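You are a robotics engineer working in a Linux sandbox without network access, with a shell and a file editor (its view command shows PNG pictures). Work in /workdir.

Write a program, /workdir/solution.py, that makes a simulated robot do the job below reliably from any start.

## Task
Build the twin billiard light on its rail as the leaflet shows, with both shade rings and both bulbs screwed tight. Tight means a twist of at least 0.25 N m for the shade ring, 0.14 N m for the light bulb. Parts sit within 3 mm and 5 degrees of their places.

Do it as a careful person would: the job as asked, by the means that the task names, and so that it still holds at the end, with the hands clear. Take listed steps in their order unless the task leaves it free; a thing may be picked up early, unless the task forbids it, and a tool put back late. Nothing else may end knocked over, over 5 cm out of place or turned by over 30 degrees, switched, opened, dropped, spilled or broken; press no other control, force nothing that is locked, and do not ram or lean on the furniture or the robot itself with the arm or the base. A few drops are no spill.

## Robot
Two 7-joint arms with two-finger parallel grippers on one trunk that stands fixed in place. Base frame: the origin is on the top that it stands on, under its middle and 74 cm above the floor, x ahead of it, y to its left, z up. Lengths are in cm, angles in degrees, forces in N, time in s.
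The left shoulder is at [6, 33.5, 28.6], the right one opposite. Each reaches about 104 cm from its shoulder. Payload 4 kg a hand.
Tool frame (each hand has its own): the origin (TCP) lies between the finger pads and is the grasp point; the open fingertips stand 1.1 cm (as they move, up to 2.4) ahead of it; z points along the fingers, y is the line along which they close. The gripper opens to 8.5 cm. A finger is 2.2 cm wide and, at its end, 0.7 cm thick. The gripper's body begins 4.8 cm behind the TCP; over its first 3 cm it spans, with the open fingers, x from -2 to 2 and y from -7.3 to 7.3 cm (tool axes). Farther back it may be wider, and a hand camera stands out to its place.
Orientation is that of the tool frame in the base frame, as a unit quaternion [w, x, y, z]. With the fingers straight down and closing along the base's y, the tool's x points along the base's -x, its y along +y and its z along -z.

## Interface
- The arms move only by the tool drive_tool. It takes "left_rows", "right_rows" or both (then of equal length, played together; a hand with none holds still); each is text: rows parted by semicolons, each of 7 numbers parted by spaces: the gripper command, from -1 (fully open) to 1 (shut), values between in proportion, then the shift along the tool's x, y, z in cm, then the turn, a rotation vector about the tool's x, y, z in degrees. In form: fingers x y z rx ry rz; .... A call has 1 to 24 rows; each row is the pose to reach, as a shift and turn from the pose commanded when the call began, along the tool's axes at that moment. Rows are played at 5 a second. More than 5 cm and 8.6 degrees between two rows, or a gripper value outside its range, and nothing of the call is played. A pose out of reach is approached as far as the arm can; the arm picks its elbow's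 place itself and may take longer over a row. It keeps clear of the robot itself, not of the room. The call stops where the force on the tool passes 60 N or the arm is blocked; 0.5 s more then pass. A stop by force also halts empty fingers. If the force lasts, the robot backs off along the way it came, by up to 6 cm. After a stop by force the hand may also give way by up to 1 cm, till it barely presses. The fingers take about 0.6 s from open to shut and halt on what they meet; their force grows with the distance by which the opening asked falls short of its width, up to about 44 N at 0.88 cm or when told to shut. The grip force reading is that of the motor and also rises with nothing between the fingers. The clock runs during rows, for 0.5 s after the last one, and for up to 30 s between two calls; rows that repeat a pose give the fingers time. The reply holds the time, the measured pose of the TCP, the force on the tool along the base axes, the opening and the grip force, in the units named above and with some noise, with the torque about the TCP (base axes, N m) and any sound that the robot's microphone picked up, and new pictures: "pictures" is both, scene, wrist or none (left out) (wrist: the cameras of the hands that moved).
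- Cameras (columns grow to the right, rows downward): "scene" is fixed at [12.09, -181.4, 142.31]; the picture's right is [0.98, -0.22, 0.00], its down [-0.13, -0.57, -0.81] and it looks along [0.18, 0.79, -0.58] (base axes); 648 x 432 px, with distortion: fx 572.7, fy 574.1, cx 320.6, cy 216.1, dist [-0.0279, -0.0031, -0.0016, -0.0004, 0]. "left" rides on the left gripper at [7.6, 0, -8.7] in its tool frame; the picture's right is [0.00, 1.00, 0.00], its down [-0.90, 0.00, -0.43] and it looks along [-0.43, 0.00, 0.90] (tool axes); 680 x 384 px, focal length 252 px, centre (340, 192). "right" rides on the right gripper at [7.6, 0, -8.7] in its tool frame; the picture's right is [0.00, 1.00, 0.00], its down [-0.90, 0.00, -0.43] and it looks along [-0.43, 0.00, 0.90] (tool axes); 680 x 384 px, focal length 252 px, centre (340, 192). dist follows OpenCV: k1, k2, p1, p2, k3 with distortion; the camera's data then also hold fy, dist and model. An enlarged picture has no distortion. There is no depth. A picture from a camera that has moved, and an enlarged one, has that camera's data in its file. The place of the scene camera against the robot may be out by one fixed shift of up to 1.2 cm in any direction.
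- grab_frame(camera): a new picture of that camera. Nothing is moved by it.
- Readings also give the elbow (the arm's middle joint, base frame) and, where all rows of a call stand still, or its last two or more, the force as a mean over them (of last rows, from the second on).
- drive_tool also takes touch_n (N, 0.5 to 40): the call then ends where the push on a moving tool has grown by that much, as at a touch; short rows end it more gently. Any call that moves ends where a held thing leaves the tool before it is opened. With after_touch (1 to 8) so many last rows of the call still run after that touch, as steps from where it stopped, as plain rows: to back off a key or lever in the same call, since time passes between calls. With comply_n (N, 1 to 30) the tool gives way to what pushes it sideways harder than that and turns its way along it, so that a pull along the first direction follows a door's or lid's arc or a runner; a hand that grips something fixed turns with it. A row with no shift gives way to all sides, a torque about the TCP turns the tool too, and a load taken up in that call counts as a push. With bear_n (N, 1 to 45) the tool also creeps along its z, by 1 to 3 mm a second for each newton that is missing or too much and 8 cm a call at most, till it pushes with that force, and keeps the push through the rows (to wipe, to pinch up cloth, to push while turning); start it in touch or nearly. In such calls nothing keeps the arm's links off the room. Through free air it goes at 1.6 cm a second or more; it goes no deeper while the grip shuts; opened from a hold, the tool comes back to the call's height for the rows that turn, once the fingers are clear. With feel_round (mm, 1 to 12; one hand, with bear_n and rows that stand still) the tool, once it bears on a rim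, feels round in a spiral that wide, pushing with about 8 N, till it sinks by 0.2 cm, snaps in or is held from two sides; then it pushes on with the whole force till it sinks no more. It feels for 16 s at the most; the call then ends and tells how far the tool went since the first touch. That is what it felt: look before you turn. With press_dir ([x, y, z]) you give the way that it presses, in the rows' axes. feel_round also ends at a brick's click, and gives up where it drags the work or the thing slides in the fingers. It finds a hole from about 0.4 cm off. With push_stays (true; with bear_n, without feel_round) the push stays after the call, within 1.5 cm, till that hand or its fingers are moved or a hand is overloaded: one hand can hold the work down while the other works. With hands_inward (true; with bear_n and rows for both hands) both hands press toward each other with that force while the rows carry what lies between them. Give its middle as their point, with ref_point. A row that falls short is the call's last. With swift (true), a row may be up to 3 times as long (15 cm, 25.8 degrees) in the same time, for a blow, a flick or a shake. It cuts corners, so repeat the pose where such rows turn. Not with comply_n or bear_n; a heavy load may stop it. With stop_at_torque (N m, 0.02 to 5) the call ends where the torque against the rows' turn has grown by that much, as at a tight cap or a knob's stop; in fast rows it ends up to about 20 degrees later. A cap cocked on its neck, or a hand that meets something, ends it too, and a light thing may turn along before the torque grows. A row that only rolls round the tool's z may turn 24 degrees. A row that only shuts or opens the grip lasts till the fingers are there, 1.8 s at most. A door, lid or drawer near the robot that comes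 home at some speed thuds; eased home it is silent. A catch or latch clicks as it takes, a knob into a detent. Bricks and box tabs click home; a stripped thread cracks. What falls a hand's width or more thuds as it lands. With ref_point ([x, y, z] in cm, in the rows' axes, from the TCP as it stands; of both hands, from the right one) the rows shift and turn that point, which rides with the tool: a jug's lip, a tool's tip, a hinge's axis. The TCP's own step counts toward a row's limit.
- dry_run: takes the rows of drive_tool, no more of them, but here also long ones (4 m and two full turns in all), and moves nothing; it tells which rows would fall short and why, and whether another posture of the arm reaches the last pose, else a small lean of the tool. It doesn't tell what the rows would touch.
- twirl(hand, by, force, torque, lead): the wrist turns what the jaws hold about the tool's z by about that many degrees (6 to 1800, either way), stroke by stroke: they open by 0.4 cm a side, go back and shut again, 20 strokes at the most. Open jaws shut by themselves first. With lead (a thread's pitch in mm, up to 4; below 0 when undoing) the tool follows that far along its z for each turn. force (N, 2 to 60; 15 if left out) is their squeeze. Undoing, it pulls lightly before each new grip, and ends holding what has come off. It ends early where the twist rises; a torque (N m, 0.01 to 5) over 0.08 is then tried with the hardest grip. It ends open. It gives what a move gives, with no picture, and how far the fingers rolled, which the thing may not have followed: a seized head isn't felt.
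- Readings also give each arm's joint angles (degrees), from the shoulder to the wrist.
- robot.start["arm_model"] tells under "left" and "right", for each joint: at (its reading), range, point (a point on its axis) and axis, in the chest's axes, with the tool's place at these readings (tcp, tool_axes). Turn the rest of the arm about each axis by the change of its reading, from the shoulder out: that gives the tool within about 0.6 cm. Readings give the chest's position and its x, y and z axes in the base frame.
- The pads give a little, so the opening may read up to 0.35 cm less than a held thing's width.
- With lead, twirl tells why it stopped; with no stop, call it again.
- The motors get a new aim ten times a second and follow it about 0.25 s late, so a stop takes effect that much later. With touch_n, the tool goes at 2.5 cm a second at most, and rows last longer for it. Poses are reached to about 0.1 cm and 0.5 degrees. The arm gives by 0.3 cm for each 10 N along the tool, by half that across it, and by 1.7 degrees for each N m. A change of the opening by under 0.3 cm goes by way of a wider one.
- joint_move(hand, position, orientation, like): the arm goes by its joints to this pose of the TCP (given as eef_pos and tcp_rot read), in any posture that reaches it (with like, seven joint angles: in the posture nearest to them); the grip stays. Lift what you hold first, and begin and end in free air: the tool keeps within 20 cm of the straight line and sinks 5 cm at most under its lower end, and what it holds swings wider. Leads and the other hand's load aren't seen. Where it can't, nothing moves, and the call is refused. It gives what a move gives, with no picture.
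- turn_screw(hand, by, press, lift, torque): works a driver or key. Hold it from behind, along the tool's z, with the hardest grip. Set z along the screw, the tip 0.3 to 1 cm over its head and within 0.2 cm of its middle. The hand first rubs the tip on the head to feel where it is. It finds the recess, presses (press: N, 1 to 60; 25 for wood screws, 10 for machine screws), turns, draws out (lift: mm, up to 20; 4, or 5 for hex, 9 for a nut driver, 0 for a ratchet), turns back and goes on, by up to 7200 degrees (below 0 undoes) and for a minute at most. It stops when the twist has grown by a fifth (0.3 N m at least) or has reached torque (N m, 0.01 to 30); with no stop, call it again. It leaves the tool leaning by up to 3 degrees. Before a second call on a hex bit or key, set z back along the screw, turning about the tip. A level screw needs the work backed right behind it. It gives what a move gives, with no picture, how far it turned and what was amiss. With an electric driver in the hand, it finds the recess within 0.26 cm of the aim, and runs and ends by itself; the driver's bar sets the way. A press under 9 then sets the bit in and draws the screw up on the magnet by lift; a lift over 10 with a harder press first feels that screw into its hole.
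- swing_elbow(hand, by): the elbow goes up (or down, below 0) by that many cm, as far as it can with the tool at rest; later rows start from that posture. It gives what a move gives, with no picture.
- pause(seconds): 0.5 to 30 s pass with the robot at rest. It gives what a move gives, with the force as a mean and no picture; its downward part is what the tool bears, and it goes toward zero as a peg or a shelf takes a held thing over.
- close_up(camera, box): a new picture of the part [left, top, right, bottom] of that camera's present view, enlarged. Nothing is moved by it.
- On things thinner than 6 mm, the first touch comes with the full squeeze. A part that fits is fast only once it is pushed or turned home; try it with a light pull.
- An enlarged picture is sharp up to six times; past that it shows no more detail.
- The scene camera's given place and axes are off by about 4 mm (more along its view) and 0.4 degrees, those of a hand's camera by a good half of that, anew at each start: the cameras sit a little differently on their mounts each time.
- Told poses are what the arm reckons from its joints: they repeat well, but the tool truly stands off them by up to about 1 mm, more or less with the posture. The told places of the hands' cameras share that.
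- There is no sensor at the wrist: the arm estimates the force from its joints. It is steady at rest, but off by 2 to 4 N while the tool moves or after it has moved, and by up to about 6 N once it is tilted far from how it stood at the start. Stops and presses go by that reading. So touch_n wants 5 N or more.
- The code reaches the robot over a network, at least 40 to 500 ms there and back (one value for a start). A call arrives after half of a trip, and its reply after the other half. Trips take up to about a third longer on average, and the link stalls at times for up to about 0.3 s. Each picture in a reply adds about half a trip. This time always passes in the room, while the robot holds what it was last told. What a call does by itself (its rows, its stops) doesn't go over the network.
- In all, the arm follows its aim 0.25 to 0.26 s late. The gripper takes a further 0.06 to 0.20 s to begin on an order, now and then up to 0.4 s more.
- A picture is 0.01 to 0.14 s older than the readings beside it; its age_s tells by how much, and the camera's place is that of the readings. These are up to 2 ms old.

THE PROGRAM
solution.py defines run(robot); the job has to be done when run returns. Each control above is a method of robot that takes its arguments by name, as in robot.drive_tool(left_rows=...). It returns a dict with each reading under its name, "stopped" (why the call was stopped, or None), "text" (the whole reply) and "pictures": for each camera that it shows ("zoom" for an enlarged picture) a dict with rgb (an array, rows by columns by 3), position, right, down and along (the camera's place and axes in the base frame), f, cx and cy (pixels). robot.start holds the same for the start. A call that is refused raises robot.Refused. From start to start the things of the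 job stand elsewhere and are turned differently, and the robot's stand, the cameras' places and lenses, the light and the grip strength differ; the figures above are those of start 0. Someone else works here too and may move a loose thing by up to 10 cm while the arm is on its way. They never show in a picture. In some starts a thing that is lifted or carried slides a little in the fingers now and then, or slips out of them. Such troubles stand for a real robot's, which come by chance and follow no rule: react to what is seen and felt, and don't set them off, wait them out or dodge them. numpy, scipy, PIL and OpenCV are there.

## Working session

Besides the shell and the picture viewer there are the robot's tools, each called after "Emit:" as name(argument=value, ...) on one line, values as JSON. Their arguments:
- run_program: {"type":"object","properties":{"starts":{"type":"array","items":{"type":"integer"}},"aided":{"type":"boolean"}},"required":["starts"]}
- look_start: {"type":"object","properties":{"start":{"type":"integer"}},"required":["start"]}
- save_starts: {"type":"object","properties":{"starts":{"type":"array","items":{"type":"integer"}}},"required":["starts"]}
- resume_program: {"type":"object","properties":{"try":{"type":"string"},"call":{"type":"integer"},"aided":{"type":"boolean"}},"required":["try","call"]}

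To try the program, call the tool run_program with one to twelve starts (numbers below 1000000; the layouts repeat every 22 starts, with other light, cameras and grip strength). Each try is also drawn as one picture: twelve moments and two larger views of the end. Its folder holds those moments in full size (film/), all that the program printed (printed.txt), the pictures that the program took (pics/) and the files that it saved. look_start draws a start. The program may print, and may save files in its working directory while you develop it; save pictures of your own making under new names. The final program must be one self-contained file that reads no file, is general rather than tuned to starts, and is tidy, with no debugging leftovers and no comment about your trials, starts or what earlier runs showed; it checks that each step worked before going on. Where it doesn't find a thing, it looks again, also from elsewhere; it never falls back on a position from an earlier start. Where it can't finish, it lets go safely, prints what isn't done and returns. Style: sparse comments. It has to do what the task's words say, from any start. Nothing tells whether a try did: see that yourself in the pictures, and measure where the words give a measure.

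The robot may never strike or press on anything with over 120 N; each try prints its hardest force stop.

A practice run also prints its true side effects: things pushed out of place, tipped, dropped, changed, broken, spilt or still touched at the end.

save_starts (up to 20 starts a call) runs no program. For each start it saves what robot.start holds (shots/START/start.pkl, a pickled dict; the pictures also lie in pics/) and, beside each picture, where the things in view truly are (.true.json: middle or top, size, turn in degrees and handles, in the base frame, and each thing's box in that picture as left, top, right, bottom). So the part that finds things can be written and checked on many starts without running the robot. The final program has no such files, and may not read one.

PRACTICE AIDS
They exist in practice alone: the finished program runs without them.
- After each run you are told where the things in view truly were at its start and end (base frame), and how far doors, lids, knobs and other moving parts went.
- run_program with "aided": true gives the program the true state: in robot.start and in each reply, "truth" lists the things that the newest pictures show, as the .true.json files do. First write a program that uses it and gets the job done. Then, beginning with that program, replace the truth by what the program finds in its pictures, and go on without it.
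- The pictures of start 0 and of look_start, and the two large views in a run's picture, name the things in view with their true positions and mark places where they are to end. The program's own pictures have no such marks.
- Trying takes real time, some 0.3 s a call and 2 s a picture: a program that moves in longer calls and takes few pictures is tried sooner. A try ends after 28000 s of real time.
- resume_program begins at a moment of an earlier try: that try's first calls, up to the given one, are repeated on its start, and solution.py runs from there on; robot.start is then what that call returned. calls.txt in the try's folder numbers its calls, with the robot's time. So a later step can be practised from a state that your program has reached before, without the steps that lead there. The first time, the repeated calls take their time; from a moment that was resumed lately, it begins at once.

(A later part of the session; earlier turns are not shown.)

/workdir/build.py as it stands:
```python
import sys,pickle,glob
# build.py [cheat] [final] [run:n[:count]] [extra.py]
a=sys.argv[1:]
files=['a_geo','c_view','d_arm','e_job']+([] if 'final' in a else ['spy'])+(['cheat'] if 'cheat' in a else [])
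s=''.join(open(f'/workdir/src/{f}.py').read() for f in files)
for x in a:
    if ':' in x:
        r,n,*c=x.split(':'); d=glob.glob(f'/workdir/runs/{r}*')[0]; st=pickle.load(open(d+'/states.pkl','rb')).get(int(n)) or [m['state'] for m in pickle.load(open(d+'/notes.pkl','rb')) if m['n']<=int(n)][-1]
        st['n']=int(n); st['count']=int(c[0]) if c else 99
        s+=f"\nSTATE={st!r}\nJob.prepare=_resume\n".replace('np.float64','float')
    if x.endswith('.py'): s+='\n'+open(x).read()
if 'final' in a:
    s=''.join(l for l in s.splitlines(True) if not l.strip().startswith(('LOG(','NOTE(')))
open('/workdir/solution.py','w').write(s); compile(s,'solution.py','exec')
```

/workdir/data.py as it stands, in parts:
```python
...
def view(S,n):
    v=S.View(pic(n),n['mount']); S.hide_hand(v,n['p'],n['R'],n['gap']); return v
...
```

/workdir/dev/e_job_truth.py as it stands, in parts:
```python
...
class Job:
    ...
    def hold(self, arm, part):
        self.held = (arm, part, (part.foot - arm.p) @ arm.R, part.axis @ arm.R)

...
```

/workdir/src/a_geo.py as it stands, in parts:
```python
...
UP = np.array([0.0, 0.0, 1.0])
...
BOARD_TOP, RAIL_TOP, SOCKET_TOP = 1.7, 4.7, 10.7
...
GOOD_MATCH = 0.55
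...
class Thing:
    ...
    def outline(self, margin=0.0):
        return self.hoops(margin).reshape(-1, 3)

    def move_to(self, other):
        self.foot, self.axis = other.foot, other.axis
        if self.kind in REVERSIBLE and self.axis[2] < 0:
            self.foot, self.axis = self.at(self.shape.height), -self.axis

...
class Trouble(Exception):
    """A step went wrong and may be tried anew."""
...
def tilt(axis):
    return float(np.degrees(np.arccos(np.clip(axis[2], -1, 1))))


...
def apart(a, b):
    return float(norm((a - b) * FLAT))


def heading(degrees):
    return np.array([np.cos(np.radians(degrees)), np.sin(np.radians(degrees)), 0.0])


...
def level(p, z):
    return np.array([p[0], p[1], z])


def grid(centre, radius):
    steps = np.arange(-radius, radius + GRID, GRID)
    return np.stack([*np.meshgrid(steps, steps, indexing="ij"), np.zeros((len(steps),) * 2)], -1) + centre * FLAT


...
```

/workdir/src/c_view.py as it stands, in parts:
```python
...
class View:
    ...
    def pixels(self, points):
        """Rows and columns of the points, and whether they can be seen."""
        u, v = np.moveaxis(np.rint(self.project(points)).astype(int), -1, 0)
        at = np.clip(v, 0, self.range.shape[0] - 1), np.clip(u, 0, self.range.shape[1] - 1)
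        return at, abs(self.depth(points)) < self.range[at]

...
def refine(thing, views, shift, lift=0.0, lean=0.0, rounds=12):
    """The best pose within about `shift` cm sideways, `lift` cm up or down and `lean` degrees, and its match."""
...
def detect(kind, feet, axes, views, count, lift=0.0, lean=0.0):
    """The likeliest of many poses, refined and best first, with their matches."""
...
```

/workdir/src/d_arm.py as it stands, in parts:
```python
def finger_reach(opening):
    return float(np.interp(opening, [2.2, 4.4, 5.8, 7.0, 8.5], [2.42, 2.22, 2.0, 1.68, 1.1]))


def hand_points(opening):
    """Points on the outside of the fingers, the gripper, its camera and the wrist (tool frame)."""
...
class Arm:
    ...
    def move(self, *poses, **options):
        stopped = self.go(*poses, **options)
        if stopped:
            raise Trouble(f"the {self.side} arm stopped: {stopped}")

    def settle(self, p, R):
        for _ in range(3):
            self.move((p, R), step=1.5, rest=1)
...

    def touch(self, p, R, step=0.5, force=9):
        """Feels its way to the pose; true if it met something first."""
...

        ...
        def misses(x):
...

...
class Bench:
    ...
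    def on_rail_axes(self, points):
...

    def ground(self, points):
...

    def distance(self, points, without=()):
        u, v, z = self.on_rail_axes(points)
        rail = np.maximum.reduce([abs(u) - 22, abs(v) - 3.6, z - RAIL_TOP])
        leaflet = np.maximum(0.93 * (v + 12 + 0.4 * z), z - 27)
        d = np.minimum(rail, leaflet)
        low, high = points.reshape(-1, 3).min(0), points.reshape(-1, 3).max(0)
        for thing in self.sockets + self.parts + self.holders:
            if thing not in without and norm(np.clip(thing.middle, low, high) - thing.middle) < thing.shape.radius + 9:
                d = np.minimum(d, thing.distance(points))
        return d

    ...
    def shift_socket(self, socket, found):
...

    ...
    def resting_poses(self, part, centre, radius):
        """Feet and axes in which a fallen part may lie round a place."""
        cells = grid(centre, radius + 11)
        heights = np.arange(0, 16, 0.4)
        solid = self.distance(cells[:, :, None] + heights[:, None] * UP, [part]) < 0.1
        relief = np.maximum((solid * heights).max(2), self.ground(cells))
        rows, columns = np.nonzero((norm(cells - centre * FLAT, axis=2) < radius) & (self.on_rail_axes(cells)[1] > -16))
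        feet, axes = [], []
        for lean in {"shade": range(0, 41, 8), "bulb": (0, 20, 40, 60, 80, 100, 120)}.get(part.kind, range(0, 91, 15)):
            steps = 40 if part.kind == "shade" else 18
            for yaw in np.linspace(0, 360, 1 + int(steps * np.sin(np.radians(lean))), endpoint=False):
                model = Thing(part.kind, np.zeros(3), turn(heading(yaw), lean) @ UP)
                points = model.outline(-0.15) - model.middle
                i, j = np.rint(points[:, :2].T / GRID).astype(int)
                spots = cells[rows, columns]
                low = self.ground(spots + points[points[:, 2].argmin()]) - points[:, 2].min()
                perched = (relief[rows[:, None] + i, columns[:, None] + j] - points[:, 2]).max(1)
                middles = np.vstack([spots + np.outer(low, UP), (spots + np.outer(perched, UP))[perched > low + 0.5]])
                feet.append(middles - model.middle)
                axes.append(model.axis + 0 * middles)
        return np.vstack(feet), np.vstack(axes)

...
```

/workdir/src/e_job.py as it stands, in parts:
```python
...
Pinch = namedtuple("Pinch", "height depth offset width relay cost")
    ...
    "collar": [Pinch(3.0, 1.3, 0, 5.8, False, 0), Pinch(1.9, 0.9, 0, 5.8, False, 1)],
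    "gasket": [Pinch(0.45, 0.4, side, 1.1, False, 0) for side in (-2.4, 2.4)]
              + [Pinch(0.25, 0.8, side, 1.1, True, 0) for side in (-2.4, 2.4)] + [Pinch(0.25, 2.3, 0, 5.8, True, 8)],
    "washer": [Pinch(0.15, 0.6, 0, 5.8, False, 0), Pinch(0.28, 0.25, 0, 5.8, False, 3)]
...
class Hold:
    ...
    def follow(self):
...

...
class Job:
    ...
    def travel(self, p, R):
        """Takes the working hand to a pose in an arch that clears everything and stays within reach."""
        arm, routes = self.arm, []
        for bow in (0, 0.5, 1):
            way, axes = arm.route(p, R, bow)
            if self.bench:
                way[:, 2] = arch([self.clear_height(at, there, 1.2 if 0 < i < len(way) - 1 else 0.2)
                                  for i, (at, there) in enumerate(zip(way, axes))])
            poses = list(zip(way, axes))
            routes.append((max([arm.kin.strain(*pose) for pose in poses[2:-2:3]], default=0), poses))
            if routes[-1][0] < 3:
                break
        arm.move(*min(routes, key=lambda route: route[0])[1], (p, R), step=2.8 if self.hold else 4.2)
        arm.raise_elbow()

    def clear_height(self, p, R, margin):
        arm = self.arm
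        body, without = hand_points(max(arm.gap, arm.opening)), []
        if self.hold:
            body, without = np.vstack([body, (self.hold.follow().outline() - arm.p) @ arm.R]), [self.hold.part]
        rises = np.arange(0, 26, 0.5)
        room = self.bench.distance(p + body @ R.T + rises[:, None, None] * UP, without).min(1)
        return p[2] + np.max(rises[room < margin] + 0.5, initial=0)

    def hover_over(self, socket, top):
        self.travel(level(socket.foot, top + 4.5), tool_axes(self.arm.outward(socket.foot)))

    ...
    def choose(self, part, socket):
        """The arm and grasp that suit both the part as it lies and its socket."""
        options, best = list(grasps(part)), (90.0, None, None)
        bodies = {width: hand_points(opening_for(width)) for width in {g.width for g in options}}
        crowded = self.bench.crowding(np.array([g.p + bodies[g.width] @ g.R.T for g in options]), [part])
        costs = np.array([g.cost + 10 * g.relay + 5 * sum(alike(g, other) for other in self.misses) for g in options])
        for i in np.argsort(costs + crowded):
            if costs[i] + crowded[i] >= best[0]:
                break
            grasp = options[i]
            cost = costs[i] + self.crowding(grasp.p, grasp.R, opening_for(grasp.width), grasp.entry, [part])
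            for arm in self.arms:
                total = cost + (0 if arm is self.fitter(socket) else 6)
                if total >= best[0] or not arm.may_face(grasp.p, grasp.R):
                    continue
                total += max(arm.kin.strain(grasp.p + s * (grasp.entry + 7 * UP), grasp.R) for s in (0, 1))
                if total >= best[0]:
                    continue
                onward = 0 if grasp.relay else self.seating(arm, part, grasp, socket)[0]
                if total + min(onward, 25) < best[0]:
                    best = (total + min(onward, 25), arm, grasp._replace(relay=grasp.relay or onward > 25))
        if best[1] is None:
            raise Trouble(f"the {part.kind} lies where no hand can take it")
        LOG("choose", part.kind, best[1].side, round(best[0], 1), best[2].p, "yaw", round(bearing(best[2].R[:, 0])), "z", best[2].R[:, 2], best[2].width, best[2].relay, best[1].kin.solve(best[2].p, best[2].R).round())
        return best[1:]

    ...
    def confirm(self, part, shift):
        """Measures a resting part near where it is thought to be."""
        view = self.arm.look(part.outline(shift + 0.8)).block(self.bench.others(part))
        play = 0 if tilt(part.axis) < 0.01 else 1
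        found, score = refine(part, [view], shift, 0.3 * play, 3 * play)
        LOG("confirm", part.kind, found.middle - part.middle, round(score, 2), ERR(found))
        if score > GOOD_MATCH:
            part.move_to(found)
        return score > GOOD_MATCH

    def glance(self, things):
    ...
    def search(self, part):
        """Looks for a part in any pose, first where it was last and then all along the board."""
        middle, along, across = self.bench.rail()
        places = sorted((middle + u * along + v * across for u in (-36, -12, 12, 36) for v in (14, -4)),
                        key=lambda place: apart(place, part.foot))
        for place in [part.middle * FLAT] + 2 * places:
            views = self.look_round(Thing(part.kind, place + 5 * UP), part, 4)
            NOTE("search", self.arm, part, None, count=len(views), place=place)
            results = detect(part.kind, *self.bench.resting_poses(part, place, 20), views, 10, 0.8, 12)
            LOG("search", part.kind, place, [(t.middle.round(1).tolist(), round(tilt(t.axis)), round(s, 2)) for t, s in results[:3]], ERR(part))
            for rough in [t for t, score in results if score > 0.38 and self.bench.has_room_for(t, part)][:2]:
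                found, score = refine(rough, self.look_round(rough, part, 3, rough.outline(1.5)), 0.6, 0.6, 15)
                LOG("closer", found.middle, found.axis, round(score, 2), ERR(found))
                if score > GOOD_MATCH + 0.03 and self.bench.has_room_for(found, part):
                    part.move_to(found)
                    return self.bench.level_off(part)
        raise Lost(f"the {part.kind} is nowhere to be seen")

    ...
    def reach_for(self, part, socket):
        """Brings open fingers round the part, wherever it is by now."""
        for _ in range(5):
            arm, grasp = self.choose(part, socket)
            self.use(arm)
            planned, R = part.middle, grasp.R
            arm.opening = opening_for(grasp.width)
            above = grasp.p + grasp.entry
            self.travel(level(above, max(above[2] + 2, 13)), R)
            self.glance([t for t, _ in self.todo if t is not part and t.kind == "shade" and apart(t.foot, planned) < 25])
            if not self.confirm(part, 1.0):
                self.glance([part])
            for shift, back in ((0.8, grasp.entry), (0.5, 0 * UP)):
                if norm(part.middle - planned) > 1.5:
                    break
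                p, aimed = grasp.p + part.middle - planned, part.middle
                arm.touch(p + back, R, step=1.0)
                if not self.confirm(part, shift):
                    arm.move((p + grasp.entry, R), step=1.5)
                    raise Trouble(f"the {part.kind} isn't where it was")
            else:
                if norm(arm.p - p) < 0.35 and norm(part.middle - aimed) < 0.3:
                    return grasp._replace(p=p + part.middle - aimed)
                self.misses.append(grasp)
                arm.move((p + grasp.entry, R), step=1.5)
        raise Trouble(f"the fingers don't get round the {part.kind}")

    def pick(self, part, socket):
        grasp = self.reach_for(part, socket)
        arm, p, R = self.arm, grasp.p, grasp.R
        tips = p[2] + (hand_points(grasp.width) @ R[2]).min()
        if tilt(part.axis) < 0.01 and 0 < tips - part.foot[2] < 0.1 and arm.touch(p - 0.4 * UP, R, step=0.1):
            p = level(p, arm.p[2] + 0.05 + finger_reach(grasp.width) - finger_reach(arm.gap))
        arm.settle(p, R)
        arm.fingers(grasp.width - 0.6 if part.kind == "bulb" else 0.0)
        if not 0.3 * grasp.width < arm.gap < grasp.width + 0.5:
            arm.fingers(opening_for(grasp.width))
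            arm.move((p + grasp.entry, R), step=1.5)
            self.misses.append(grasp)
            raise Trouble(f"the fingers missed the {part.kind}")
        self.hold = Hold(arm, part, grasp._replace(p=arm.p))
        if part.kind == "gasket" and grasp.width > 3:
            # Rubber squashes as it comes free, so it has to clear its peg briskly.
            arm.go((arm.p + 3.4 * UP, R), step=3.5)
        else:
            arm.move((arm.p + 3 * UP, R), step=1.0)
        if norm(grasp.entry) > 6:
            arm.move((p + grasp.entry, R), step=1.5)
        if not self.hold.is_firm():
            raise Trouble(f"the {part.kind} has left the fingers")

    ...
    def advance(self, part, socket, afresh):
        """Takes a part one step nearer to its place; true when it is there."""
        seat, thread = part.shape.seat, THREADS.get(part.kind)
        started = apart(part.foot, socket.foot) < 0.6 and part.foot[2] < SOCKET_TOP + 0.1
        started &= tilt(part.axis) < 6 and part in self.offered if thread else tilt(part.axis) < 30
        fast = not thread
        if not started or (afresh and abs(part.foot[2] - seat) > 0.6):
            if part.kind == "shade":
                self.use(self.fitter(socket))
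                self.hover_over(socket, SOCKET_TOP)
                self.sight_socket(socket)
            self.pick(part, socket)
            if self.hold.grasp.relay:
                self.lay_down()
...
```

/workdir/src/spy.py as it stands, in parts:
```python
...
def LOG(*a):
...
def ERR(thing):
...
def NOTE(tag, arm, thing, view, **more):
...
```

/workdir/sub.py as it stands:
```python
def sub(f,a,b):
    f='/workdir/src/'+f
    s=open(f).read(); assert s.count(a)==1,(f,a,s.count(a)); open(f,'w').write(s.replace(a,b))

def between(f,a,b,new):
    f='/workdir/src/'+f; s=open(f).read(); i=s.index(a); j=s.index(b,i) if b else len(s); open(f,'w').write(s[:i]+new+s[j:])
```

```bash
cd /workdir && python - <<'E'
from sub import *
f='e_job.py'
sub(f,'''        arm, routes = self.arm, []
        for bow in (0, 0.5, 1):''','''        arm, routes = self.arm, []
        if self.bench:
            self.duck_out()
        for bow in (0, 0.5, 1):''')
between(f,'''    def clear_height(self''','''    def hover_over''','''    def room(self, places, R):
        """How near the working hand and its load come to anything at each of these places."""
        arm = self.arm
        body, without = hand_points(max(arm.gap, arm.opening)), []
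        if self.hold:
            body, without = np.vstack([body, (self.hold.follow().outline() - arm.p) @ arm.R]), [self.hold.part]
        return self.bench.distance(places[:, None] + body @ R.T, without).min(1)

    def clear_height(self, p, R, margin):
        rises = np.arange(0, 26, 0.5)
        return p[2] + np.max(rises[self.room(p + np.outer(rises, UP), R) < margin] + 0.5, initial=0)

    def duck_out(self):
        """Draws the hand sideways from under a shade, to where it is free to rise."""
        arm = self.arm
        enough = min(self.room(arm.p[None], arm.R)[0] - 0.3, 0.7)
        for length, yaw in product(range(0, 15, 2), range(0, 360, 30)):
            out = arm.p + length * heading(yaw)
            way = np.vstack([np.linspace(arm.p, out, length + 1), out + np.outer(range(14), UP)])
            if (length or not yaw) and self.room(way, arm.R).min() > enough:
                return length and arm.touch(out, arm.R, step=1.0)

''')
sub(f,'''        found, score = refine(part, [view], shift, 0.3 * play, 3 * play)
        LOG("confirm", part.kind, found.middle - part.middle, round(score, 2), ERR(found))
        if score > GOOD_MATCH:
            part.move_to(found)
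        return score > GOOD_MATCH
''','''        found, score = refine(part, [view], shift, 0.3 if askew else 0.1, 3 * askew)
        LOG("confirm", part.kind, found.middle - part.middle, round(score, 2), view.pixels(part.outline())[1].mean(), ERR(found))
        if score > GOOD_MATCH:
            part.move_to(found)
        return score > GOOD_MATCH or view.pixels(part.outline())[1].mean() < 0.4
''')
sub(f,'''        play = 0 if tilt(part.axis) < 0.01 else 1
''','''        askew = tilt(part.axis) > 0.01
''')
sub(f,'''"""Measures a resting part near where it is thought to be."""''','''"""Measures a resting part near where it is thought to be; false if it should show there and doesn't."""''')
sub(f,'''                    arm.move((p + grasp.entry, R), step=1.5)
                    raise Trouble(f"the {part.kind} isn't where it was")''','''                    self.misses.append(grasp)
                    arm.move((p + grasp.entry, R), step=1.5)
                    raise Trouble(f"the {part.kind} isn't where it was")''')
sub(f,'''        if tilt(part.axis) < 0.01 and 0 < tips - part.foot[2] < 0.1 and arm.touch(p - 0.4 * UP, R, step=0.1):
            p = level(p, arm.p[2] + 0.05 + finger_reach(grasp.width) - finger_reach(arm.gap))
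        arm.settle(p, R)
''','''        arm.settle(p, R)
        if tilt(part.axis) < 0.01 and 0 < tips - part.foot[2] < 0.1:
            # The fingertips grow longer as they shut and should then just graze the ground.
            longer = (finger_reach(arm.gap) - finger_reach(grasp.width)) * R[2, 2]
            grounded = arm.touch(p - UP, R, step=0.1, force=7)
            arm.move((level(p, arm.p[2] + longer - 0.05) if grounded else p, R), rest=1)
''')
sub(f,'''        started = apart(part.foot, socket.foot) < 0.6 and part.foot[2] < SOCKET_TOP + 0.1
        started &= tilt(part.axis) < 6 and part in self.offered if thread else tilt(part.axis) < 30
''','''        started = apart(part.foot, socket.foot) < 0.6 and part.foot[2] < SOCKET_TOP + 0.1
        started &= tilt(part.axis) < 6 and part in self.offered if thread else tilt(part.axis) < 50
''')
sub(f,'''            NOTE("search", self.arm, part, None, count=len(views), place=place)
''','''            NOTE("search", self.arm, part, None, count=len(views), place=place)
            for socket in self.bench.sockets:
                cells = grid(socket.foot, 5).reshape(-1, 3) + RAIL_TOP * UP
                for found, score in detect("socket", cells, UP + 0 * cells, views, 1):
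                    LOG("socket in search", found.foot - socket.foot, round(score, 2))
                    if score > GOOD_MATCH and apart(found.foot, socket.foot) > 0.4:
                        self.bench.shift_socket(socket, found)
''')
sub(f,'''+ [Pinch(0.25, 2.3, 0, 5.8, True, 8)],''','''
              + [Pinch(0.25, 2.3, 0, 5.8, True, 8), Pinch(0.25, 0.7, 0, 5.8, True, 25)],''')
sub(f,'''for side in (-2.4, 2.4)] 
''','''for side in (-2.4, 2.4)]
''')
sub(f,'''        costs = np.array([g.cost + 10 * g.relay''','''        pads = np.array([[g.p + g.R @ [0, s * g.width, finger_reach(g.width)] for s in (-0.5, 0.5)] for g in options])
        crowded += 30 * (self.bench.distance(pads, [part] + [t for t in self.bench.parts if t.kind == "shade"]).min(1) < 0.1)
        costs = np.array([g.cost + 10 * g.relay''')
f='d_arm.py'
sub(f,'''        leaflet = np.maximum(0.93 * (v + 12 + 0.4 * z), z - 27)
''','''        # The leaflet leans back behind the board and behind whatever has rolled there.
        back = min(-12, self.on_rail_axes(np.array([t.middle for t in self.parts]))[1].min() - 4)
        leaflet = np.maximum(0.93 * (v - back + 0.4 * z), z - 29)
''')
sub(f,'''(self.on_rail_axes(cells)[1] > -16))''','''(self.on_rail_axes(cells)[1] > -21))''')
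E
grep -n "relief" src/d_arm.py
```

```text
232:        relief = np.maximum((solid * heights).max(2), self.ground(cells))
243:                perched = (relief[rows[:, None] + i, columns[:, None] + j] - points[:, 2]).max(1)
```

```bash
cd /workdir
python dev/v7.py wu 2>&1 | tail -22 | cut -c1-200; python build.py
```

```text
0 0 washer right 10.9 yaw 0 z [ 0.47  0.   -0.88] 5.8 gcost 6.2 room 0.29 0s
0 -20 washer right 42.7 yaw 105 z [-0.18  0.68 -0.71] 5.8 gcost 13.2 room -0.01 0s
0 130 washer right 10.6 yaw -50 z [-0.3   0.36 -0.88] 5.8 gcost 6.2 room 0.29 0s
0 110 the washer lies where no hand can take it 0s
1 240 washer left 10.6 yaw 60 z [-0.23 -0.41 -0.88] 5.8 gcost 6.2 room 0.29 0s
1 220 the washer lies where no hand can take it 0s
1 20 washer left 10.6 yaw 20 z [ 0.44  0.16 -0.88] 5.8 gcost 6.2 room 0.29 0s
1 0 the washer lies where no hand can take it 0s
```

Emit:
run_program(starts=[11,12,13,14,15,16,17,18,19,20,21,22], aided=true)

```text
start 11: the program ran to its end; ended at 1236 s after 534 calls; force stops 0; side effects: none; picture: runs/027_start11/film.png
truly, at the start (base frame, cm): ribbed lamp collar middle [49.1, -17.3, 3.6], turned 135.0 degrees; shade gasket middle [42.8, -23.7, 4.4], turned 135.0 degrees; lamp shade middle [21.6, -20.2, 4.7], turned 135.0 degrees; brass washer middle [36.4, -30.1, 4.3], turned 135.0 degrees; ribbed lamp collar middle [68.2, 1.8, 3.6], turned 135.0 degrees; shade gasket middle [74.6, 8.1, 4.4], turned 135.0 degrees; lamp shade middle [71.1, 29.3, 4.7], turned 135.0 degrees; brass washer middle [81.0, 14.5, 4.3], turned 135.0 degrees; shade ring middle [30.1, -36.4, 2.4], turned 135.0 degrees; light bulb middle [55.9, -10.6, 6.0], turned 135.0 degrees; shade ring middle [87.3, 20.9, 2.4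], turned 135.0 degrees; light bulb middle [61.5, -4.9, 6.0], turned 135.0 degrees; light rail middle [46.7, 4.2, 6.2], turned 45.0 degrees; billiard light leaflet middle [32.1, 29.2, 13.3], turned 32.0 degrees; lamp work board middle [50.6, 0.4, 2.3], turned 45.0 degrees
truly, at the end (base frame, cm): ribbed lamp collar middle [37.8, -4.5, 6.6], turned 149.0 degrees; lamp shade middle [37.9, -4.6, 12.0], turned 133.0 degrees; brass washer middle [37.8, -4.6, 9.3], turned 167.0 degrees; ribbed lamp collar middle [55.6, 13.1, 6.6], turned 120.0 degrees; lamp shade middle [55.5, 13.2, 12.0], turned 136.0 degrees; brass washer middle [55.6, 13.1, 9.3], turned 134.0 degrees; shade ring middle [37.8, -4.6, 10.2], turned 150.0 degrees; light bulb middle [37.8, -4.6, 12.2], turned 136.0 degrees; shade ring middle [55.5, 13.1, 10.2], turned 89.0 degrees; light bulb middle [55.5, 13.1, 12.2], turned 137.0 degrees; billiard light leaflet middle [32.1, 29.2, 13.3], turned 32.0 degrees; teal t-shirt middle [43.8, 67.7, 3.5], its own corners (two of the hem, then the upper outer ends) [[46.4, 73.7, 0.1], [46.1, 66.8, 0.1], [35.6, 61.0, 0.1], [39.4, 68.8, 0.1]], the middle of its top edge [41.2, 68.1, 7.7], 17% lying open
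The light is built; both rings and both bulbs are tight.

start 12: the program ran to its end; ended at 1251 s after 535 calls; force stops 0; side effects: none; picture: runs/027_start12/film.png
truly, at the start (base frame, cm): ribbed lamp collar middle [49.1, -17.3, 3.6], turned 135.0 degrees; shade gasket middle [42.8, -23.7, 4.4], turned 135.0 degrees; lamp shade middle [21.6, -20.2, 4.7], turned 135.0 degrees; brass washer middle [36.4, -30.1, 4.3], turned 135.0 degrees; ribbed lamp collar middle [68.2, 1.8, 3.6], turned 135.0 degrees; shade gasket middle [74.6, 8.1, 4.4], turned 135.0 degrees; lamp shade middle [71.1, 29.3, 4.7], turned 135.0 degrees; brass washer middle [81.0, 14.5, 4.3], turned 135.0 degrees; shade ring middle [30.1, -36.4, 2.4], turned 135.0 degrees; light bulb middle [55.9, -10.6, 6.0], turned 135.0 degrees; shade ring middle [87.3, 20.9, 2.4], turned 135.0 degrees; light bulb middle [61.5, -5.0, 6.0], turned 135.0 degrees; light rail middle [46.7, 4.2, 6.2], turned 45.0 degrees; lamp work board middle [50.6, 0.4, 2.3], turned 45.0 degrees; billiard light leaflet middle [23.2, 21.1, 13.3], turned 48.0 degrees
truly, at the end (base frame, cm): ribbed lamp collar middle [37.9, -4.6, 6.6], turned 150.0 degrees; lamp shade middle [37.9, -4.6, 12.0], turned 132.0 degrees; brass washer middle [37.9, -4.5, 9.3], turned 166.0 degrees; ribbed lamp collar middle [55.6, 13.2, 6.6], turned 120.0 degrees; lamp shade middle [55.6, 13.1, 12.0], turned 136.0 degrees; brass washer middle [55.6, 13.2, 9.3], turned 136.0 degrees; shade ring middle [37.9, -4.6, 10.2], turned 160.0 degrees; light bulb middle [37.9, -4.6, 12.2], turned 152.0 degrees; shade ring middle [55.5, 13.1, 10.2], turned 97.0 degrees; light bulb middle [55.5, 13.1, 12.2], turned 135.0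 degrees; billiard light leaflet middle [23.2, 21.1, 13.3], turned 48.0 degrees
The light is built; both rings and both bulbs are tight.

start 13: the program ran to its end; ended at 1185 s after 532 calls; force stops 0; side effects: none; picture: runs/027_start13/film.png
truly, at the start (base frame, cm): ribbed lamp collar middle [49.1, -17.3, 3.6], turned 135.0 degrees; shade gasket middle [42.8, -23.7, 4.4], turned 135.0 degrees; lamp shade middle [21.6, -20.2, 4.7], turned 135.0 degrees; brass washer middle [36.4, -30.1, 4.3], turned 135.0 degrees; ribbed lamp collar middle [68.2, 1.8, 3.6], turned 135.0 degrees; shade gasket middle [74.6, 8.1, 4.4], turned 135.0 degrees; lamp shade middle [71.1, 29.3, 4.7], turned 135.0 degrees; brass washer middle [81.0, 14.5, 4.3], turned 135.0 degrees; shade ring middle [30.1, -36.4, 2.4], turned 135.0 degrees; light bulb middle [55.9, -10.6, 6.0], turned 135.0 degrees; shade ring middle [87.3, 20.9, 2.4], turned 135.0 degrees; light bulb middle [61.5, -5.0, 6.0], turned 135.0 degrees; light rail middle [46.7, 4.2, 6.2], turned 45.0 degrees; billiard light leaflet middle [24.8, 21.8, 13.3], turned 31.0 degrees; lamp work board middle [50.6, 0.4, 2.3], turned 45.0 degrees
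truly, at the end (base frame, cm): ribbed lamp collar middle [37.9, -4.5, 6.6], turned 149.0 degrees; lamp shade middle [37.8, -4.6, 12.0], turned 132.0 degrees; brass washer middle [37.9, -4.6, 9.3], turned 167.0 degrees; ribbed lamp collar middle [55.5, 13.2, 6.6], turned 120.0 degrees; lamp shade middle [55.5, 13.1, 12.0], turned 136.0 degrees; brass washer middle [55.5, 13.1, 9.3], turned 136.0 degrees; shade ring middle [37.8, -4.6, 10.2], turned 150.0 degrees; light bulb middle [37.8, -4.6, 12.2], turned 151.0 degrees; shade ring middle [55.5, 13.1, 10.2], turned 91.0 degrees; light bulb middle [55.5, 13.1, 12.2], turned 138.0 degrees; billiard light leaflet middle [24.8, 21.8, 13.3], turned 31.0 degrees; teal t-shirt middle [43.8, 67.7, 3.5], its own corners (two of the hem, then the upper outer ends) [[46.4, 73.7, 0.1], [46.1, 66.8, 0.1], [35.6, 61.0, 0.1], [39.4, 68.8, 0.1]], the middle of its top edge [41.2, 68.1, 7.7], 17% lying open
The light is built; both rings and both bulbs are tight.

start 14: the program ran to its end; ended at 2289 s after 855 calls; force stops 0; side effects: none; picture: runs/027_start14/film.png
truly, at the start (base frame, cm): ribbed lamp collar middle [49.1, -17.3, 3.6], turned 135.0 degrees; shade gasket middle [42.8, -23.7, 4.4], turned 135.0 degrees; lamp shade middle [21.6, -20.2, 4.7], turned 135.0 degrees; brass washer middle [36.4, -30.1, 4.3], turned 135.0 degrees; ribbed lamp collar middle [68.2, 1.8, 3.6], turned 135.0 degrees; shade gasket middle [74.6, 8.1, 4.4], turned 135.0 degrees; lamp shade middle [71.1, 29.3, 4.7], turned 135.0 degrees; brass washer middle [81.0, 14.5, 4.3], turned 135.0 degrees; shade ring middle [30.1, -36.4, 2.4], turned 135.0 degrees; light bulb middle [55.9, -10.6, 6.0], turned 135.0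 degrees; shade ring middle [87.3, 20.9, 2.4], turned 135.0 degrees; light bulb middle [61.5, -4.9, 6.0], turned 135.0 degrees; teal t-shirt middle [43.8, 67.7, 3.5], its own corners (two of the hem, then the upper outer ends) [[46.4, 73.7, 0.1], [46.1, 66.8, 0.1], [35.6, 61.0, 0.1], [39.4, 68.8, 0.1]], the middle of its top edge [41.2, 68.1, 7.7], 17% lying open; light rail middle [46.7, 4.2, 6.2], turned 45.0 degrees; lamp work board middle [50.6, 0.4, 2.3], turned 45.0 degrees
truly, at the end (base frame, cm): ribbed lamp collar middle [37.9, -4.6, 6.6], turned 150.0 degrees; lamp shade middle [37.9, -4.7, 12.0], turned 133.0 degrees; brass washer middle [37.9, -4.7, 9.3], turned 166.0 degrees; ribbed lamp collar middle [55.5, 13.1, 6.6], turned 120.0 degrees; lamp shade middle [55.6, 13.0, 12.0], turned 136.0 degrees; brass washer middle [55.5, 13.0, 9.3], turned 133.0 degrees; shade ring middle [37.9, -4.7, 10.2], turned 164.0 degrees; light bulb middle [37.9, -4.7, 12.2], turned 152.0 degrees; shade ring middle [55.5, 13.0, 10.2], turned 93.0 degrees; light bulb middle [56.6, 12.9, 13.2], turned 131.0 degrees; billiard light leaflet middle [30.4, 23.9, 13.3], turned 46.0 degrees; teal t-shirt middle [43.8, 67.7, 3.5], its own corners (two of the hem, then the upper outer ends) [[46.4, 73.7, 0.1], [46.1, 66.8, 0.1], [35.6, 61.0, 0.1], [39.4, 68.8, 0.1]], the middle of its top edge [41.2, 68.1, 7.7], 17% lying open
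Looking again: the bulb doesn't show in the fingers
Giving up: the bulb is nowhere to be seen
Not fitted: bulb

start 15: the program ran to its end; ended at 1263 s after 543 calls; force stops 0; side effects: none; picture: runs/027_start15/film.png
truly, at the start (base frame, cm): ribbed lamp collar middle [49.1, -17.3, 3.6], turned 135.0 degrees; shade gasket middle [42.8, -23.7, 4.4], turned 135.0 degrees; lamp shade middle [21.6, -20.2, 4.7], turned 135.0 degrees; brass washer middle [36.4, -30.1, 4.3], turned 135.0 degrees; ribbed lamp collar middle [68.2, 1.8, 3.6], turned 135.0 degrees; shade gasket middle [74.6, 8.1, 4.4], turned 135.0 degrees; lamp shade middle [71.1, 29.3, 4.7], turned 135.0 degrees; brass washer middle [81.0, 14.5, 4.3], turned 135.0 degrees; shade ring middle [30.1, -36.4, 2.4], turned 135.0 degrees; light bulb middle [55.9, -10.6, 6.0], turned 135.0 degrees; shade ring middle [87.3, 20.9, 2.4], turned 135.0 degrees; light bulb middle [61.5, -4.9, 6.0], turned 135.0 degrees; light rail middle [46.7, 4.2, 6.2], turned 45.0 degrees; billiard light leaflet middle [28.3, 24.5, 13.3], turned 35.0 degrees; lamp work board middle [50.6, 0.4, 2.3], turned 45.0 degrees
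truly, at the end (base frame, cm): ribbed lamp collar middle [37.7, -4.5, 6.6], turned 135.0 degrees; lamp shade middle [37.7, -4.5, 12.0], turned 133.0 degrees; brass washer middle [37.7, -4.5, 9.3], turned 156.0 degrees; ribbed lamp collar middle [55.6, 13.1, 6.6], turned 120.0 degrees; lamp shade middle [55.4, 13.1, 12.0], turned 136.0 degrees; brass washer middle [55.4, 13.1, 9.3], turned 136.0 degrees; shade ring middle [37.8, -4.6, 10.2], turned 148.0 degrees; light bulb middle [37.8, -4.6, 12.2], turned 152.0 degrees; shade ring middle [55.5, 13.1, 10.2], turned 90.0 degrees; light bulb middle [55.5, 13.1, 12.2], turned 137.0 degrees; billiard light leaflet middle [28.3, 24.5, 13.3], turned 35.0 degrees; teal t-shirt middle [43.8, 67.7, 3.5], its own corners (two of the hem, then the upper outer ends) [[46.4, 73.7, 0.1], [46.1, 66.8, 0.1], [35.6, 61.0, 0.1], [39.4, 68.8, 0.1]], the middle of its top edge [41.2, 68.1, 7.7], 17% lying open
The light is built; both rings and both bulbs are tight.

start 16: the program ran to its end; ended at 1420 s after 534 calls; force stops 0; side effects: none; picture: runs/027_start16/film.png
truly, at the start (base frame, cm): ribbed lamp collar middle [49.1, -17.3, 3.6], turned 135.0 degrees; shade gasket middle [42.8, -23.7, 4.4], turned 135.0 degrees; lamp shade middle [21.6, -20.2, 4.7], turned 135.0 degrees; brass washer middle [36.4, -30.1, 4.3], turned 135.0 degrees; ribbed lamp collar middle [68.2, 1.8, 3.6], turned 135.0 degrees; shade gasket middle [74.6, 8.1, 4.4], turned 135.0 degrees; lamp shade middle [71.1, 29.3, 4.7], turned 135.0 degrees; brass washer middle [81.0, 14.5, 4.3], turned 135.0 degrees; shade ring middle [30.1, -36.4, 2.4], turned 135.0 degrees; light bulb middle [55.9, -10.6, 6.0], turned 135.0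 degrees; shade ring middle [87.3, 20.9, 2.4], turned 135.0 degrees; light bulb middle [61.5, -4.9, 6.0], turned 135.0 degrees; teal t-shirt middle [43.8, 67.7, 3.5], its own corners (two of the hem, then the upper outer ends) [[46.4, 73.7, 0.1], [46.1, 66.8, 0.1], [35.6, 61.0, 0.1], [39.4, 68.8, 0.1]], the middle of its top edge [41.2, 68.1, 7.7], 17% lying open; lamp work board middle [50.6, 0.4, 2.3], turned 45.0 degrees
truly, at the end (base frame, cm): ribbed lamp collar middle [37.9, -4.5, 6.6], turned 135.0 degrees; lamp shade middle [37.8, -4.6, 12.0], turned 132.0 degrees; brass washer middle [37.9, -4.5, 9.3], turned 168.0 degrees; ribbed lamp collar middle [55.5, 13.0, 6.6], turned 120.0 degrees; lamp shade middle [55.5, 13.0, 12.0], turned 135.0 degrees; brass washer middle [55.6, 13.1, 9.3], turned 133.0 degrees; shade ring middle [37.8, -4.6, 10.2], turned 153.0 degrees; light bulb middle [37.8, -4.6, 12.2], turned 152.0 degrees; shade ring middle [55.5, 13.1, 10.2], turned 89.0 degrees; light bulb middle [55.5, 13.1, 12.2], turned 137.0 degrees; billiard light leaflet middle [22.7, 23.4, 13.3], turned 45.0 degrees; teal t-shirt middle [43.8, 67.7, 3.5], its own corners (two of the hem, then the upper outer ends) [[46.4, 73.7, 0.1], [46.1, 66.8, 0.1], [35.6, 61.0, 0.1], [39.4, 68.8, 0.1]], the middle of its top edge [41.2, 68.1, 7.7], 17% lying open
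The light is built; both rings and both bulbs are tight.

start 17: the program ran to its end; ended at 1322 s after 574 calls; force stops 0; side effects: none; picture: runs/027_start17/film.png
truly, at the start (base frame, cm): ribbed lamp collar middle [49.1, -17.3, 3.6], turned 135.0 degrees; shade gasket middle [42.8, -23.7, 4.4], turned 135.0 degrees; lamp shade middle [21.6, -20.2, 4.7], turned 135.0 degrees; brass washer middle [36.4, -30.1, 4.3], turned 135.0 degrees; ribbed lamp collar middle [68.2, 1.8, 3.6], turned 135.0 degrees; shade gasket middle [74.6, 8.1, 4.4], turned 135.0 degrees; lamp shade middle [71.1, 29.3, 4.7], turned 135.0 degrees; brass washer middle [81.0, 14.5, 4.3], turned 135.0 degrees; shade ring middle [30.1, -36.4, 2.4], turned 135.0 degrees; light bulb middle [55.9, -10.6, 6.0], turned 135.0 degrees; shade ring middle [87.3, 20.9, 2.4], turned 135.0 degrees; light bulb middle [61.5, -5.0, 6.0], turned 135.0 degrees; lamp work board middle [50.6, 0.4, 2.3], turned 45.0 degrees; light rail middle [46.7, 4.2, 6.2], turned 45.0 degrees; teal t-shirt middle [43.8, 67.7, 3.5], its own corners (two of the hem, then the upper outer ends) [[46.4, 73.7, 0.1], [46.1, 66.8, 0.1], [35.6, 61.0, 0.1], [39.4, 68.8, 0.1]], the middle of its top edge [41.2, 68.1, 7.7], 17% lying open; polisher lid middle [2.9, 83.5, 33.1], turned to -0.0 degrees (shut 0.0, open 102.0)
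truly, at the end (base frame, cm): ribbed lamp collar middle [37.8, -4.5, 6.6], turned 149.0 degrees; lamp shade middle [37.8, -4.6, 12.0], turned 133.0 degrees; brass washer middle [37.9, -4.5, 9.3], turned 168.0 degrees; ribbed lamp collar middle [55.5, 13.1, 6.6], turned 119.0 degrees; lamp shade middle [55.5, 13.0, 12.0], turned 137.0 degrees; brass washer middle [55.5, 13.0, 9.3], turned 134.0 degrees; shade ring middle [37.8, -4.6, 10.2], turned 157.0 degrees; light bulb middle [37.8, -4.6, 12.2], turned 149.0 degrees; shade ring middle [55.5, 13.1, 10.2], turned 87.0 degrees; light bulb middle [55.5, 13.1, 12.2], turned 136.0 degrees; teal t-shirt middle [43.8, 67.7, 3.5], its own corners (two of the hem, then the upper outer ends) [[46.4, 73.7, 0.1], [46.1, 66.8, 0.1], [35.6, 61.0, 0.1], [39.4, 68.8, 0.1]], the middle of its top edge [41.2, 68.1, 7.7], 17% lying open; billiard light leaflet middle [24.0, 18.0, 13.3], turned 51.0 degrees
truly, parts that move: polisher lid turns from 0 (shut) to 102 (open) degrees: -0 at the start, -0 to -0 on the way, -0 at the end
Looking again: the bulb doesn't show in the fingers
The light is built; both rings and both bulbs are tight.

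start 18: the program ran to its end; ended at 1527 s after 669 calls; force stops 0; side effects: none; picture: runs/027_start18/film.png
truly, at the start (base frame, cm): ribbed lamp collar middle [49.1, -17.3, 3.6], turned 135.0 degrees; shade gasket middle [42.8, -23.7, 4.4], turned 135.0 degrees; lamp shade middle [21.6, -20.2, 4.7], turned 135.0 degrees; brass washer middle [36.4, -30.1, 4.3], turned 135.0 degrees; ribbed lamp collar middle [68.2, 1.8, 3.6], turned 135.0 degrees; shade gasket middle [74.6, 8.1, 4.4], turned 135.0 degrees; lamp shade middle [71.1, 29.3, 4.7], turned 135.0 degrees; brass washer middle [81.0, 14.5, 4.3], turned 135.0 degrees; shade ring middle [30.1, -36.4, 2.4], turned 135.0 degrees; light bulb middle [55.9, -10.6, 6.0], turned 135.0 degrees; shade ring middle [87.3, 20.9, 2.4], turned 135.0 degrees; light bulb middle [61.5, -5.0, 6.0], turned 135.0 degrees; billiard light leaflet middle [24.8, 19.5, 13.3], turned 46.0 degrees; light rail middle [46.7, 4.2, 6.2], turned 45.0 degrees; lamp work board middle [50.6, 0.4, 2.3], turned 45.0 degrees
truly, at the end (base frame, cm): ribbed lamp collar middle [37.8, -4.6, 6.6], turned 149.0 degrees; lamp shade middle [37.8, -4.6, 12.0], turned 132.0 degrees; brass washer middle [37.8, -4.5, 9.3], turned 166.0 degrees; ribbed lamp collar middle [55.5, 13.1, 6.6], turned 120.0 degrees; lamp shade middle [55.5, 13.1, 12.0], turned 136.0 degrees; brass washer middle [55.4, 13.1, 9.3], turned 132.0 degrees; shade ring middle [37.8, -4.6, 10.2], turned 165.0 degrees; light bulb middle [37.8, -4.6, 12.2], turned 152.0 degrees; shade ring middle [55.5, 13.1, 10.2], turned 89.0 degrees; light bulb middle [55.5, 13.1, 12.2], turned 137.0 degrees; teal t-shirt middle [43.8, 67.7, 3.5], its own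 corners (two of the hem, then the upper outer ends) [[46.4, 73.7, 0.1], [46.1, 66.8, 0.1], [35.6, 61.0, 0.1], [39.4, 68.8, 0.1]], the middle of its top edge [41.2, 68.1, 7.7], 17% lying open; billiard light leaflet middle [24.8, 19.5, 13.3], turned 46.0 degrees
Looking again: the bulb doesn't show in the fingers
Looking again: the bulb doesn't show in the fingers
Looking again: the bulb doesn't show in the fingers
The light is built; both rings and both bulbs are tight.

start 19: the program ran to its end; ended at 1186 s after 518 calls; force stops 0; side effects: none; picture: runs/027_start19/film.png
truly, at the start (base frame, cm): ribbed lamp collar middle [49.1, -17.3, 3.6], turned 135.0 degrees; shade gasket middle [42.8, -23.7, 4.4], turned 135.0 degrees; lamp shade middle [21.6, -20.2, 4.7], turned 135.0 degrees; brass washer middle [36.4, -30.1, 4.3], turned 135.0 degrees; ribbed lamp collar middle [68.2, 1.8, 3.6], turned 135.0 degrees; shade gasket middle [74.6, 8.1, 4.4], turned 135.0 degrees; lamp shade middle [71.1, 29.3, 4.7], turned 135.0 degrees; brass washer middle [81.0, 14.5, 4.3], turned 135.0 degrees; shade ring middle [30.1, -36.4, 2.4], turned 135.0 degrees; light bulb middle [55.9, -10.6, 6.0], turned 135.0 degrees; shade ring middle [87.3, 20.9, 2.4], turned 135.0 degrees; light bulb middle [61.5, -5.0, 6.0], turned 135.0 degrees; light rail middle [46.7, 4.2, 6.2], turned 45.0 degrees; billiard light leaflet middle [24.5, 23.6, 13.3], turned 42.0 degrees; lamp work board middle [50.6, 0.4, 2.3], turned 45.0 degrees
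truly, at the end (base frame, cm): ribbed lamp collar middle [37.9, -4.5, 6.6], turned 149.0 degrees; lamp shade middle [37.8, -4.5, 12.0], turned 132.0 degrees; brass washer middle [37.8, -4.6, 9.3], turned 167.0 degrees; ribbed lamp collar middle [55.5, 13.1, 6.6], turned 120.0 degrees; lamp shade middle [55.5, 13.2, 12.0], turned 136.0 degrees; brass washer middle [55.5, 13.2, 9.3], turned 133.0 degrees; shade ring middle [37.8, -4.6, 10.2], turned 164.0 degrees; light bulb middle [37.8, -4.6, 12.2], turned 139.0 degrees; shade ring middle [55.5, 13.1, 10.2], turned 89.0 degrees; light bulb middle [55.5, 13.1, 12.2], turned 136.0 degrees; billiard light leaflet middle [24.5, 23.6, 13.3], turned 42.0 degrees; teal t-shirt middle [43.8, 67.7, 3.5], its own corners (two of the hem, then the upper outer ends) [[46.4, 73.7, 0.1], [46.1, 66.8, 0.1], [35.6, 61.0, 0.1], [39.4, 68.8, 0.1]], the middle of its top edge [41.2, 68.1, 7.7], 17% lying open
The light is built; both rings and both bulbs are tight.

start 20: the program ran to its end; ended at 1425 s after 621 calls; force stops 0; side effects: none; picture: runs/027_start20/film.png
truly, at the start (base frame, cm): ribbed lamp collar middle [49.1, -17.3, 3.6], turned 135.0 degrees; shade gasket middle [42.8, -23.7, 4.4], turned 135.0 degrees; lamp shade middle [21.6, -20.2, 4.7], turned 135.0 degrees; brass washer middle [36.4, -30.1, 4.3], turned 135.0 degrees; ribbed lamp collar middle [68.2, 1.8, 3.6], turned 135.0 degrees; shade gasket middle [74.6, 8.1, 4.4], turned 135.0 degrees; lamp shade middle [71.1, 29.3, 4.7], turned 135.0 degrees; brass washer middle [81.0, 14.5, 4.3], turned 135.0 degrees; shade ring middle [30.1, -36.4, 2.4], turned 135.0 degrees; light bulb middle [55.9, -10.6, 6.0], turned 135.0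 degrees; shade ring middle [87.3, 20.9, 2.4], turned 135.0 degrees; light bulb middle [61.5, -4.9, 6.0], turned 135.0 degrees; light rail middle [46.7, 4.2, 6.2], turned 45.0 degrees; billiard light leaflet middle [33.5, 29.1, 13.3], turned 51.0 degrees; lamp work board middle [50.6, 0.4, 2.3], turned 45.0 degrees
truly, at the end (base frame, cm): ribbed lamp collar middle [37.9, -4.6, 6.6], turned 149.0 degrees; lamp shade middle [37.8, -4.6, 12.0], turned 132.0 degrees; brass washer middle [37.8, -4.7, 9.3], turned 168.0 degrees; ribbed lamp collar middle [55.6, 13.0, 6.6], turned 126.0 degrees; lamp shade middle [55.5, 13.1, 12.0], turned 138.0 degrees; brass washer middle [55.6, 13.0, 9.3], turned 133.0 degrees; shade ring middle [37.8, -4.6, 10.2], turned 142.0 degrees; light bulb middle [37.8, -4.6, 12.2], turned 137.0 degrees; shade ring middle [55.5, 13.1, 10.2], turned 87.0 degrees; light bulb middle [55.5, 13.1, 12.2], turned 135.0 degrees; billiard light leaflet middle [33.5, 29.1, 13.3], turned 51.0 degrees; teal t-shirt middle [43.8, 67.7, 3.5], its own corners (two of the hem, then the upper outer ends) [[46.4, 73.7, 0.1], [46.1, 66.8, 0.1], [35.6, 61.0, 0.1], [39.4, 68.8, 0.1]], the middle of its top edge [41.2, 68.1, 7.7], 17% lying open
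Looking again: the right arm stopped: stopped in row 11 (right hand): the held thing left the tool; the commanded pose is now the measured one
Looking again: the fingers missed the gasket
Looking again: the ring isn't where it was
The light is built; both rings and both bulbs are tight.

start 21: the program ran to its end; ended at 2403 s after 1122 calls; force stops 0; side effects: none; picture: runs/027_start21/film.png
truly, at the start (base frame, cm): ribbed lamp collar middle [49.1, -17.3, 3.6], turned 135.0 degrees; shade gasket middle [42.8, -23.7, 4.4], turned 135.0 degrees; lamp shade middle [21.6, -20.2, 4.7], turned 135.0 degrees; brass washer middle [36.4, -30.1, 4.3], turned 135.0 degrees; ribbed lamp collar middle [68.2, 1.8, 3.6], turned 135.0 degrees; shade gasket middle [74.6, 8.1, 4.4], turned 135.0 degrees; lamp shade middle [71.1, 29.3, 4.7], turned 135.0 degrees; brass washer middle [81.0, 14.5, 4.3], turned 135.0 degrees; shade ring middle [30.1, -36.4, 2.4], turned 135.0 degrees; light bulb middle [55.9, -10.6, 6.0], turned 135.0 degrees; shade ring middle [87.3, 20.9, 2.4], turned 135.0 degrees; light bulb middle [61.5, -5.0, 6.0], turned 135.0 degrees; light rail middle [46.7, 4.2, 6.2], turned 45.0 degrees; billiard light leaflet middle [35.2, 30.0, 13.3], turned 42.0 degrees; lamp work board middle [50.6, 0.4, 2.3], turned 45.0 degrees
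truly, at the end (base frame, cm): ribbed lamp collar middle [37.8, -4.6, 6.6], turned 150.0 degrees; lamp shade middle [37.8, -4.7, 12.0], turned 132.0 degrees; brass washer middle [37.9, -4.5, 9.3], turned 167.0 degrees; ribbed lamp collar middle [55.6, 13.1, 6.6], turned 142.0 degrees; lamp shade middle [55.6, 13.1, 12.0], turned 135.0 degrees; brass washer middle [55.6, 13.1, 9.3], turned 135.0 degrees; shade ring middle [37.8, -4.6, 10.2], turned 152.0 degrees; light bulb middle [37.8, -4.6, 12.2], turned 151.0 degrees; shade ring middle [55.5, 13.1, 10.2], turned 90.0 degrees; light bulb middle [55.5, 13.1, 13.2], turned 131.0 degrees; billiard light leaflet middle [35.2, 30.0, 13.3], turned 42.0 degrees; teal t-shirt middle [43.8, 67.7, 3.5], its own corners (two of the hem, then the upper outer ends) [[46.4, 73.7, 0.1], [46.1, 66.8, 0.1], [35.6, 61.0, 0.1], [39.4, 68.8, 0.1]], the middle of its top edge [41.2, 68.1, 7.7], 17% lying open
Looking again: the collar isn't where it was
Looking again: the bulb doesn't show in the fingers
Looking again: the bulb doesn't show in the fingers
Looking again: the bulb doesn't show in the fingers
Looking again: the bulb doesn't show in the fingers
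Looking again: the bulb doesn't show in the fingers
Looking again: the bulb doesn't show in the fingers
Looking again: the bulb doesn't show in the fingers
Looking again: the bulb doesn't show in the fingers
Looking again: the bulb doesn't show in the fingers
Looking again: the left arm stopped: it fell short
Looking again: the bulb doesn't show in the fingers
Looking again: the left arm stopped: it fell short
Giving up: the bulb doesn't come to sit right
Not fitted: bulb

start 22: the program ran to its end; ended at 2352 s after 892 calls; force stops 0; side effects: none; picture: runs/027_start22/film.png
truly, at the start (base frame, cm): ribbed lamp collar middle [49.1, -17.3, 3.6], turned 135.0 degrees; shade gasket middle [42.8, -23.7, 4.4], turned 135.0 degrees; lamp shade middle [21.6, -20.2, 4.7], turned 135.0 degrees; brass washer middle [36.4, -30.1, 4.3], turned 135.0 degrees; ribbed lamp collar middle [68.2, 1.8, 3.6], turned 135.0 degrees; shade gasket middle [74.6, 8.1, 4.4], turned 135.0 degrees; lamp shade middle [71.1, 29.3, 4.7], turned 135.0 degrees; brass washer middle [81.0, 14.5, 4.3], turned 135.0 degrees; shade ring middle [30.1, -36.4, 2.4], turned 135.0 degrees; light bulb middle [55.9, -10.6, 6.0], turned 135.0 degrees; shade ring middle [87.3, 20.9, 2.4], turned 135.0 degrees; light bulb middle [61.5, -4.9, 6.0], turned 135.0 degrees; billiard light leaflet middle [27.5, 29.8, 13.3], turned 43.0 degrees; light rail middle [46.7, 4.2, 6.2], turned 45.0 degrees; lamp work board middle [50.6, 0.4, 2.3], turned 45.0 degrees
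truly, at the end (base frame, cm): ribbed lamp collar middle [37.9, -4.6, 6.6], turned 135.0 degrees; lamp shade middle [37.9, -4.6, 12.0], turned 132.0 degrees; brass washer middle [37.9, -4.5, 9.3], turned 152.0 degrees; ribbed lamp collar middle [55.6, 13.1, 6.6], turned 121.0 degrees; lamp shade middle [55.5, 13.0, 12.0], turned 136.0 degrees; brass washer middle [55.5, 13.1, 9.3], turned 132.0 degrees; shade ring middle [37.8, -4.6, 10.2], turned 158.0 degrees; light bulb middle [37.8, -4.6, 12.2], turned 151.0 degrees; shade ring middle [55.5, 13.1, 10.2], turned 95.0 degrees; light bulb middle [56.7, 12.1, 13.1], turned 133.0 degrees; billiard light leaflet middle [26.7, 30.4, 13.3], turned 41.0 degrees; teal t-shirt middle [43.8, 67.7, 3.5], its own corners (two of the hem, then the upper outer ends) [[46.4, 73.7, 0.1], [46.1, 66.8, 0.1], [35.6, 61.0, 0.1], [39.4, 68.8, 0.1]], the middle of its top edge [41.2, 68.1, 7.7], 17% lying open
Looking again: the bulb doesn't show in the fingers
Giving up: the bulb is nowhere to be seen
Not fitted: bulb
```

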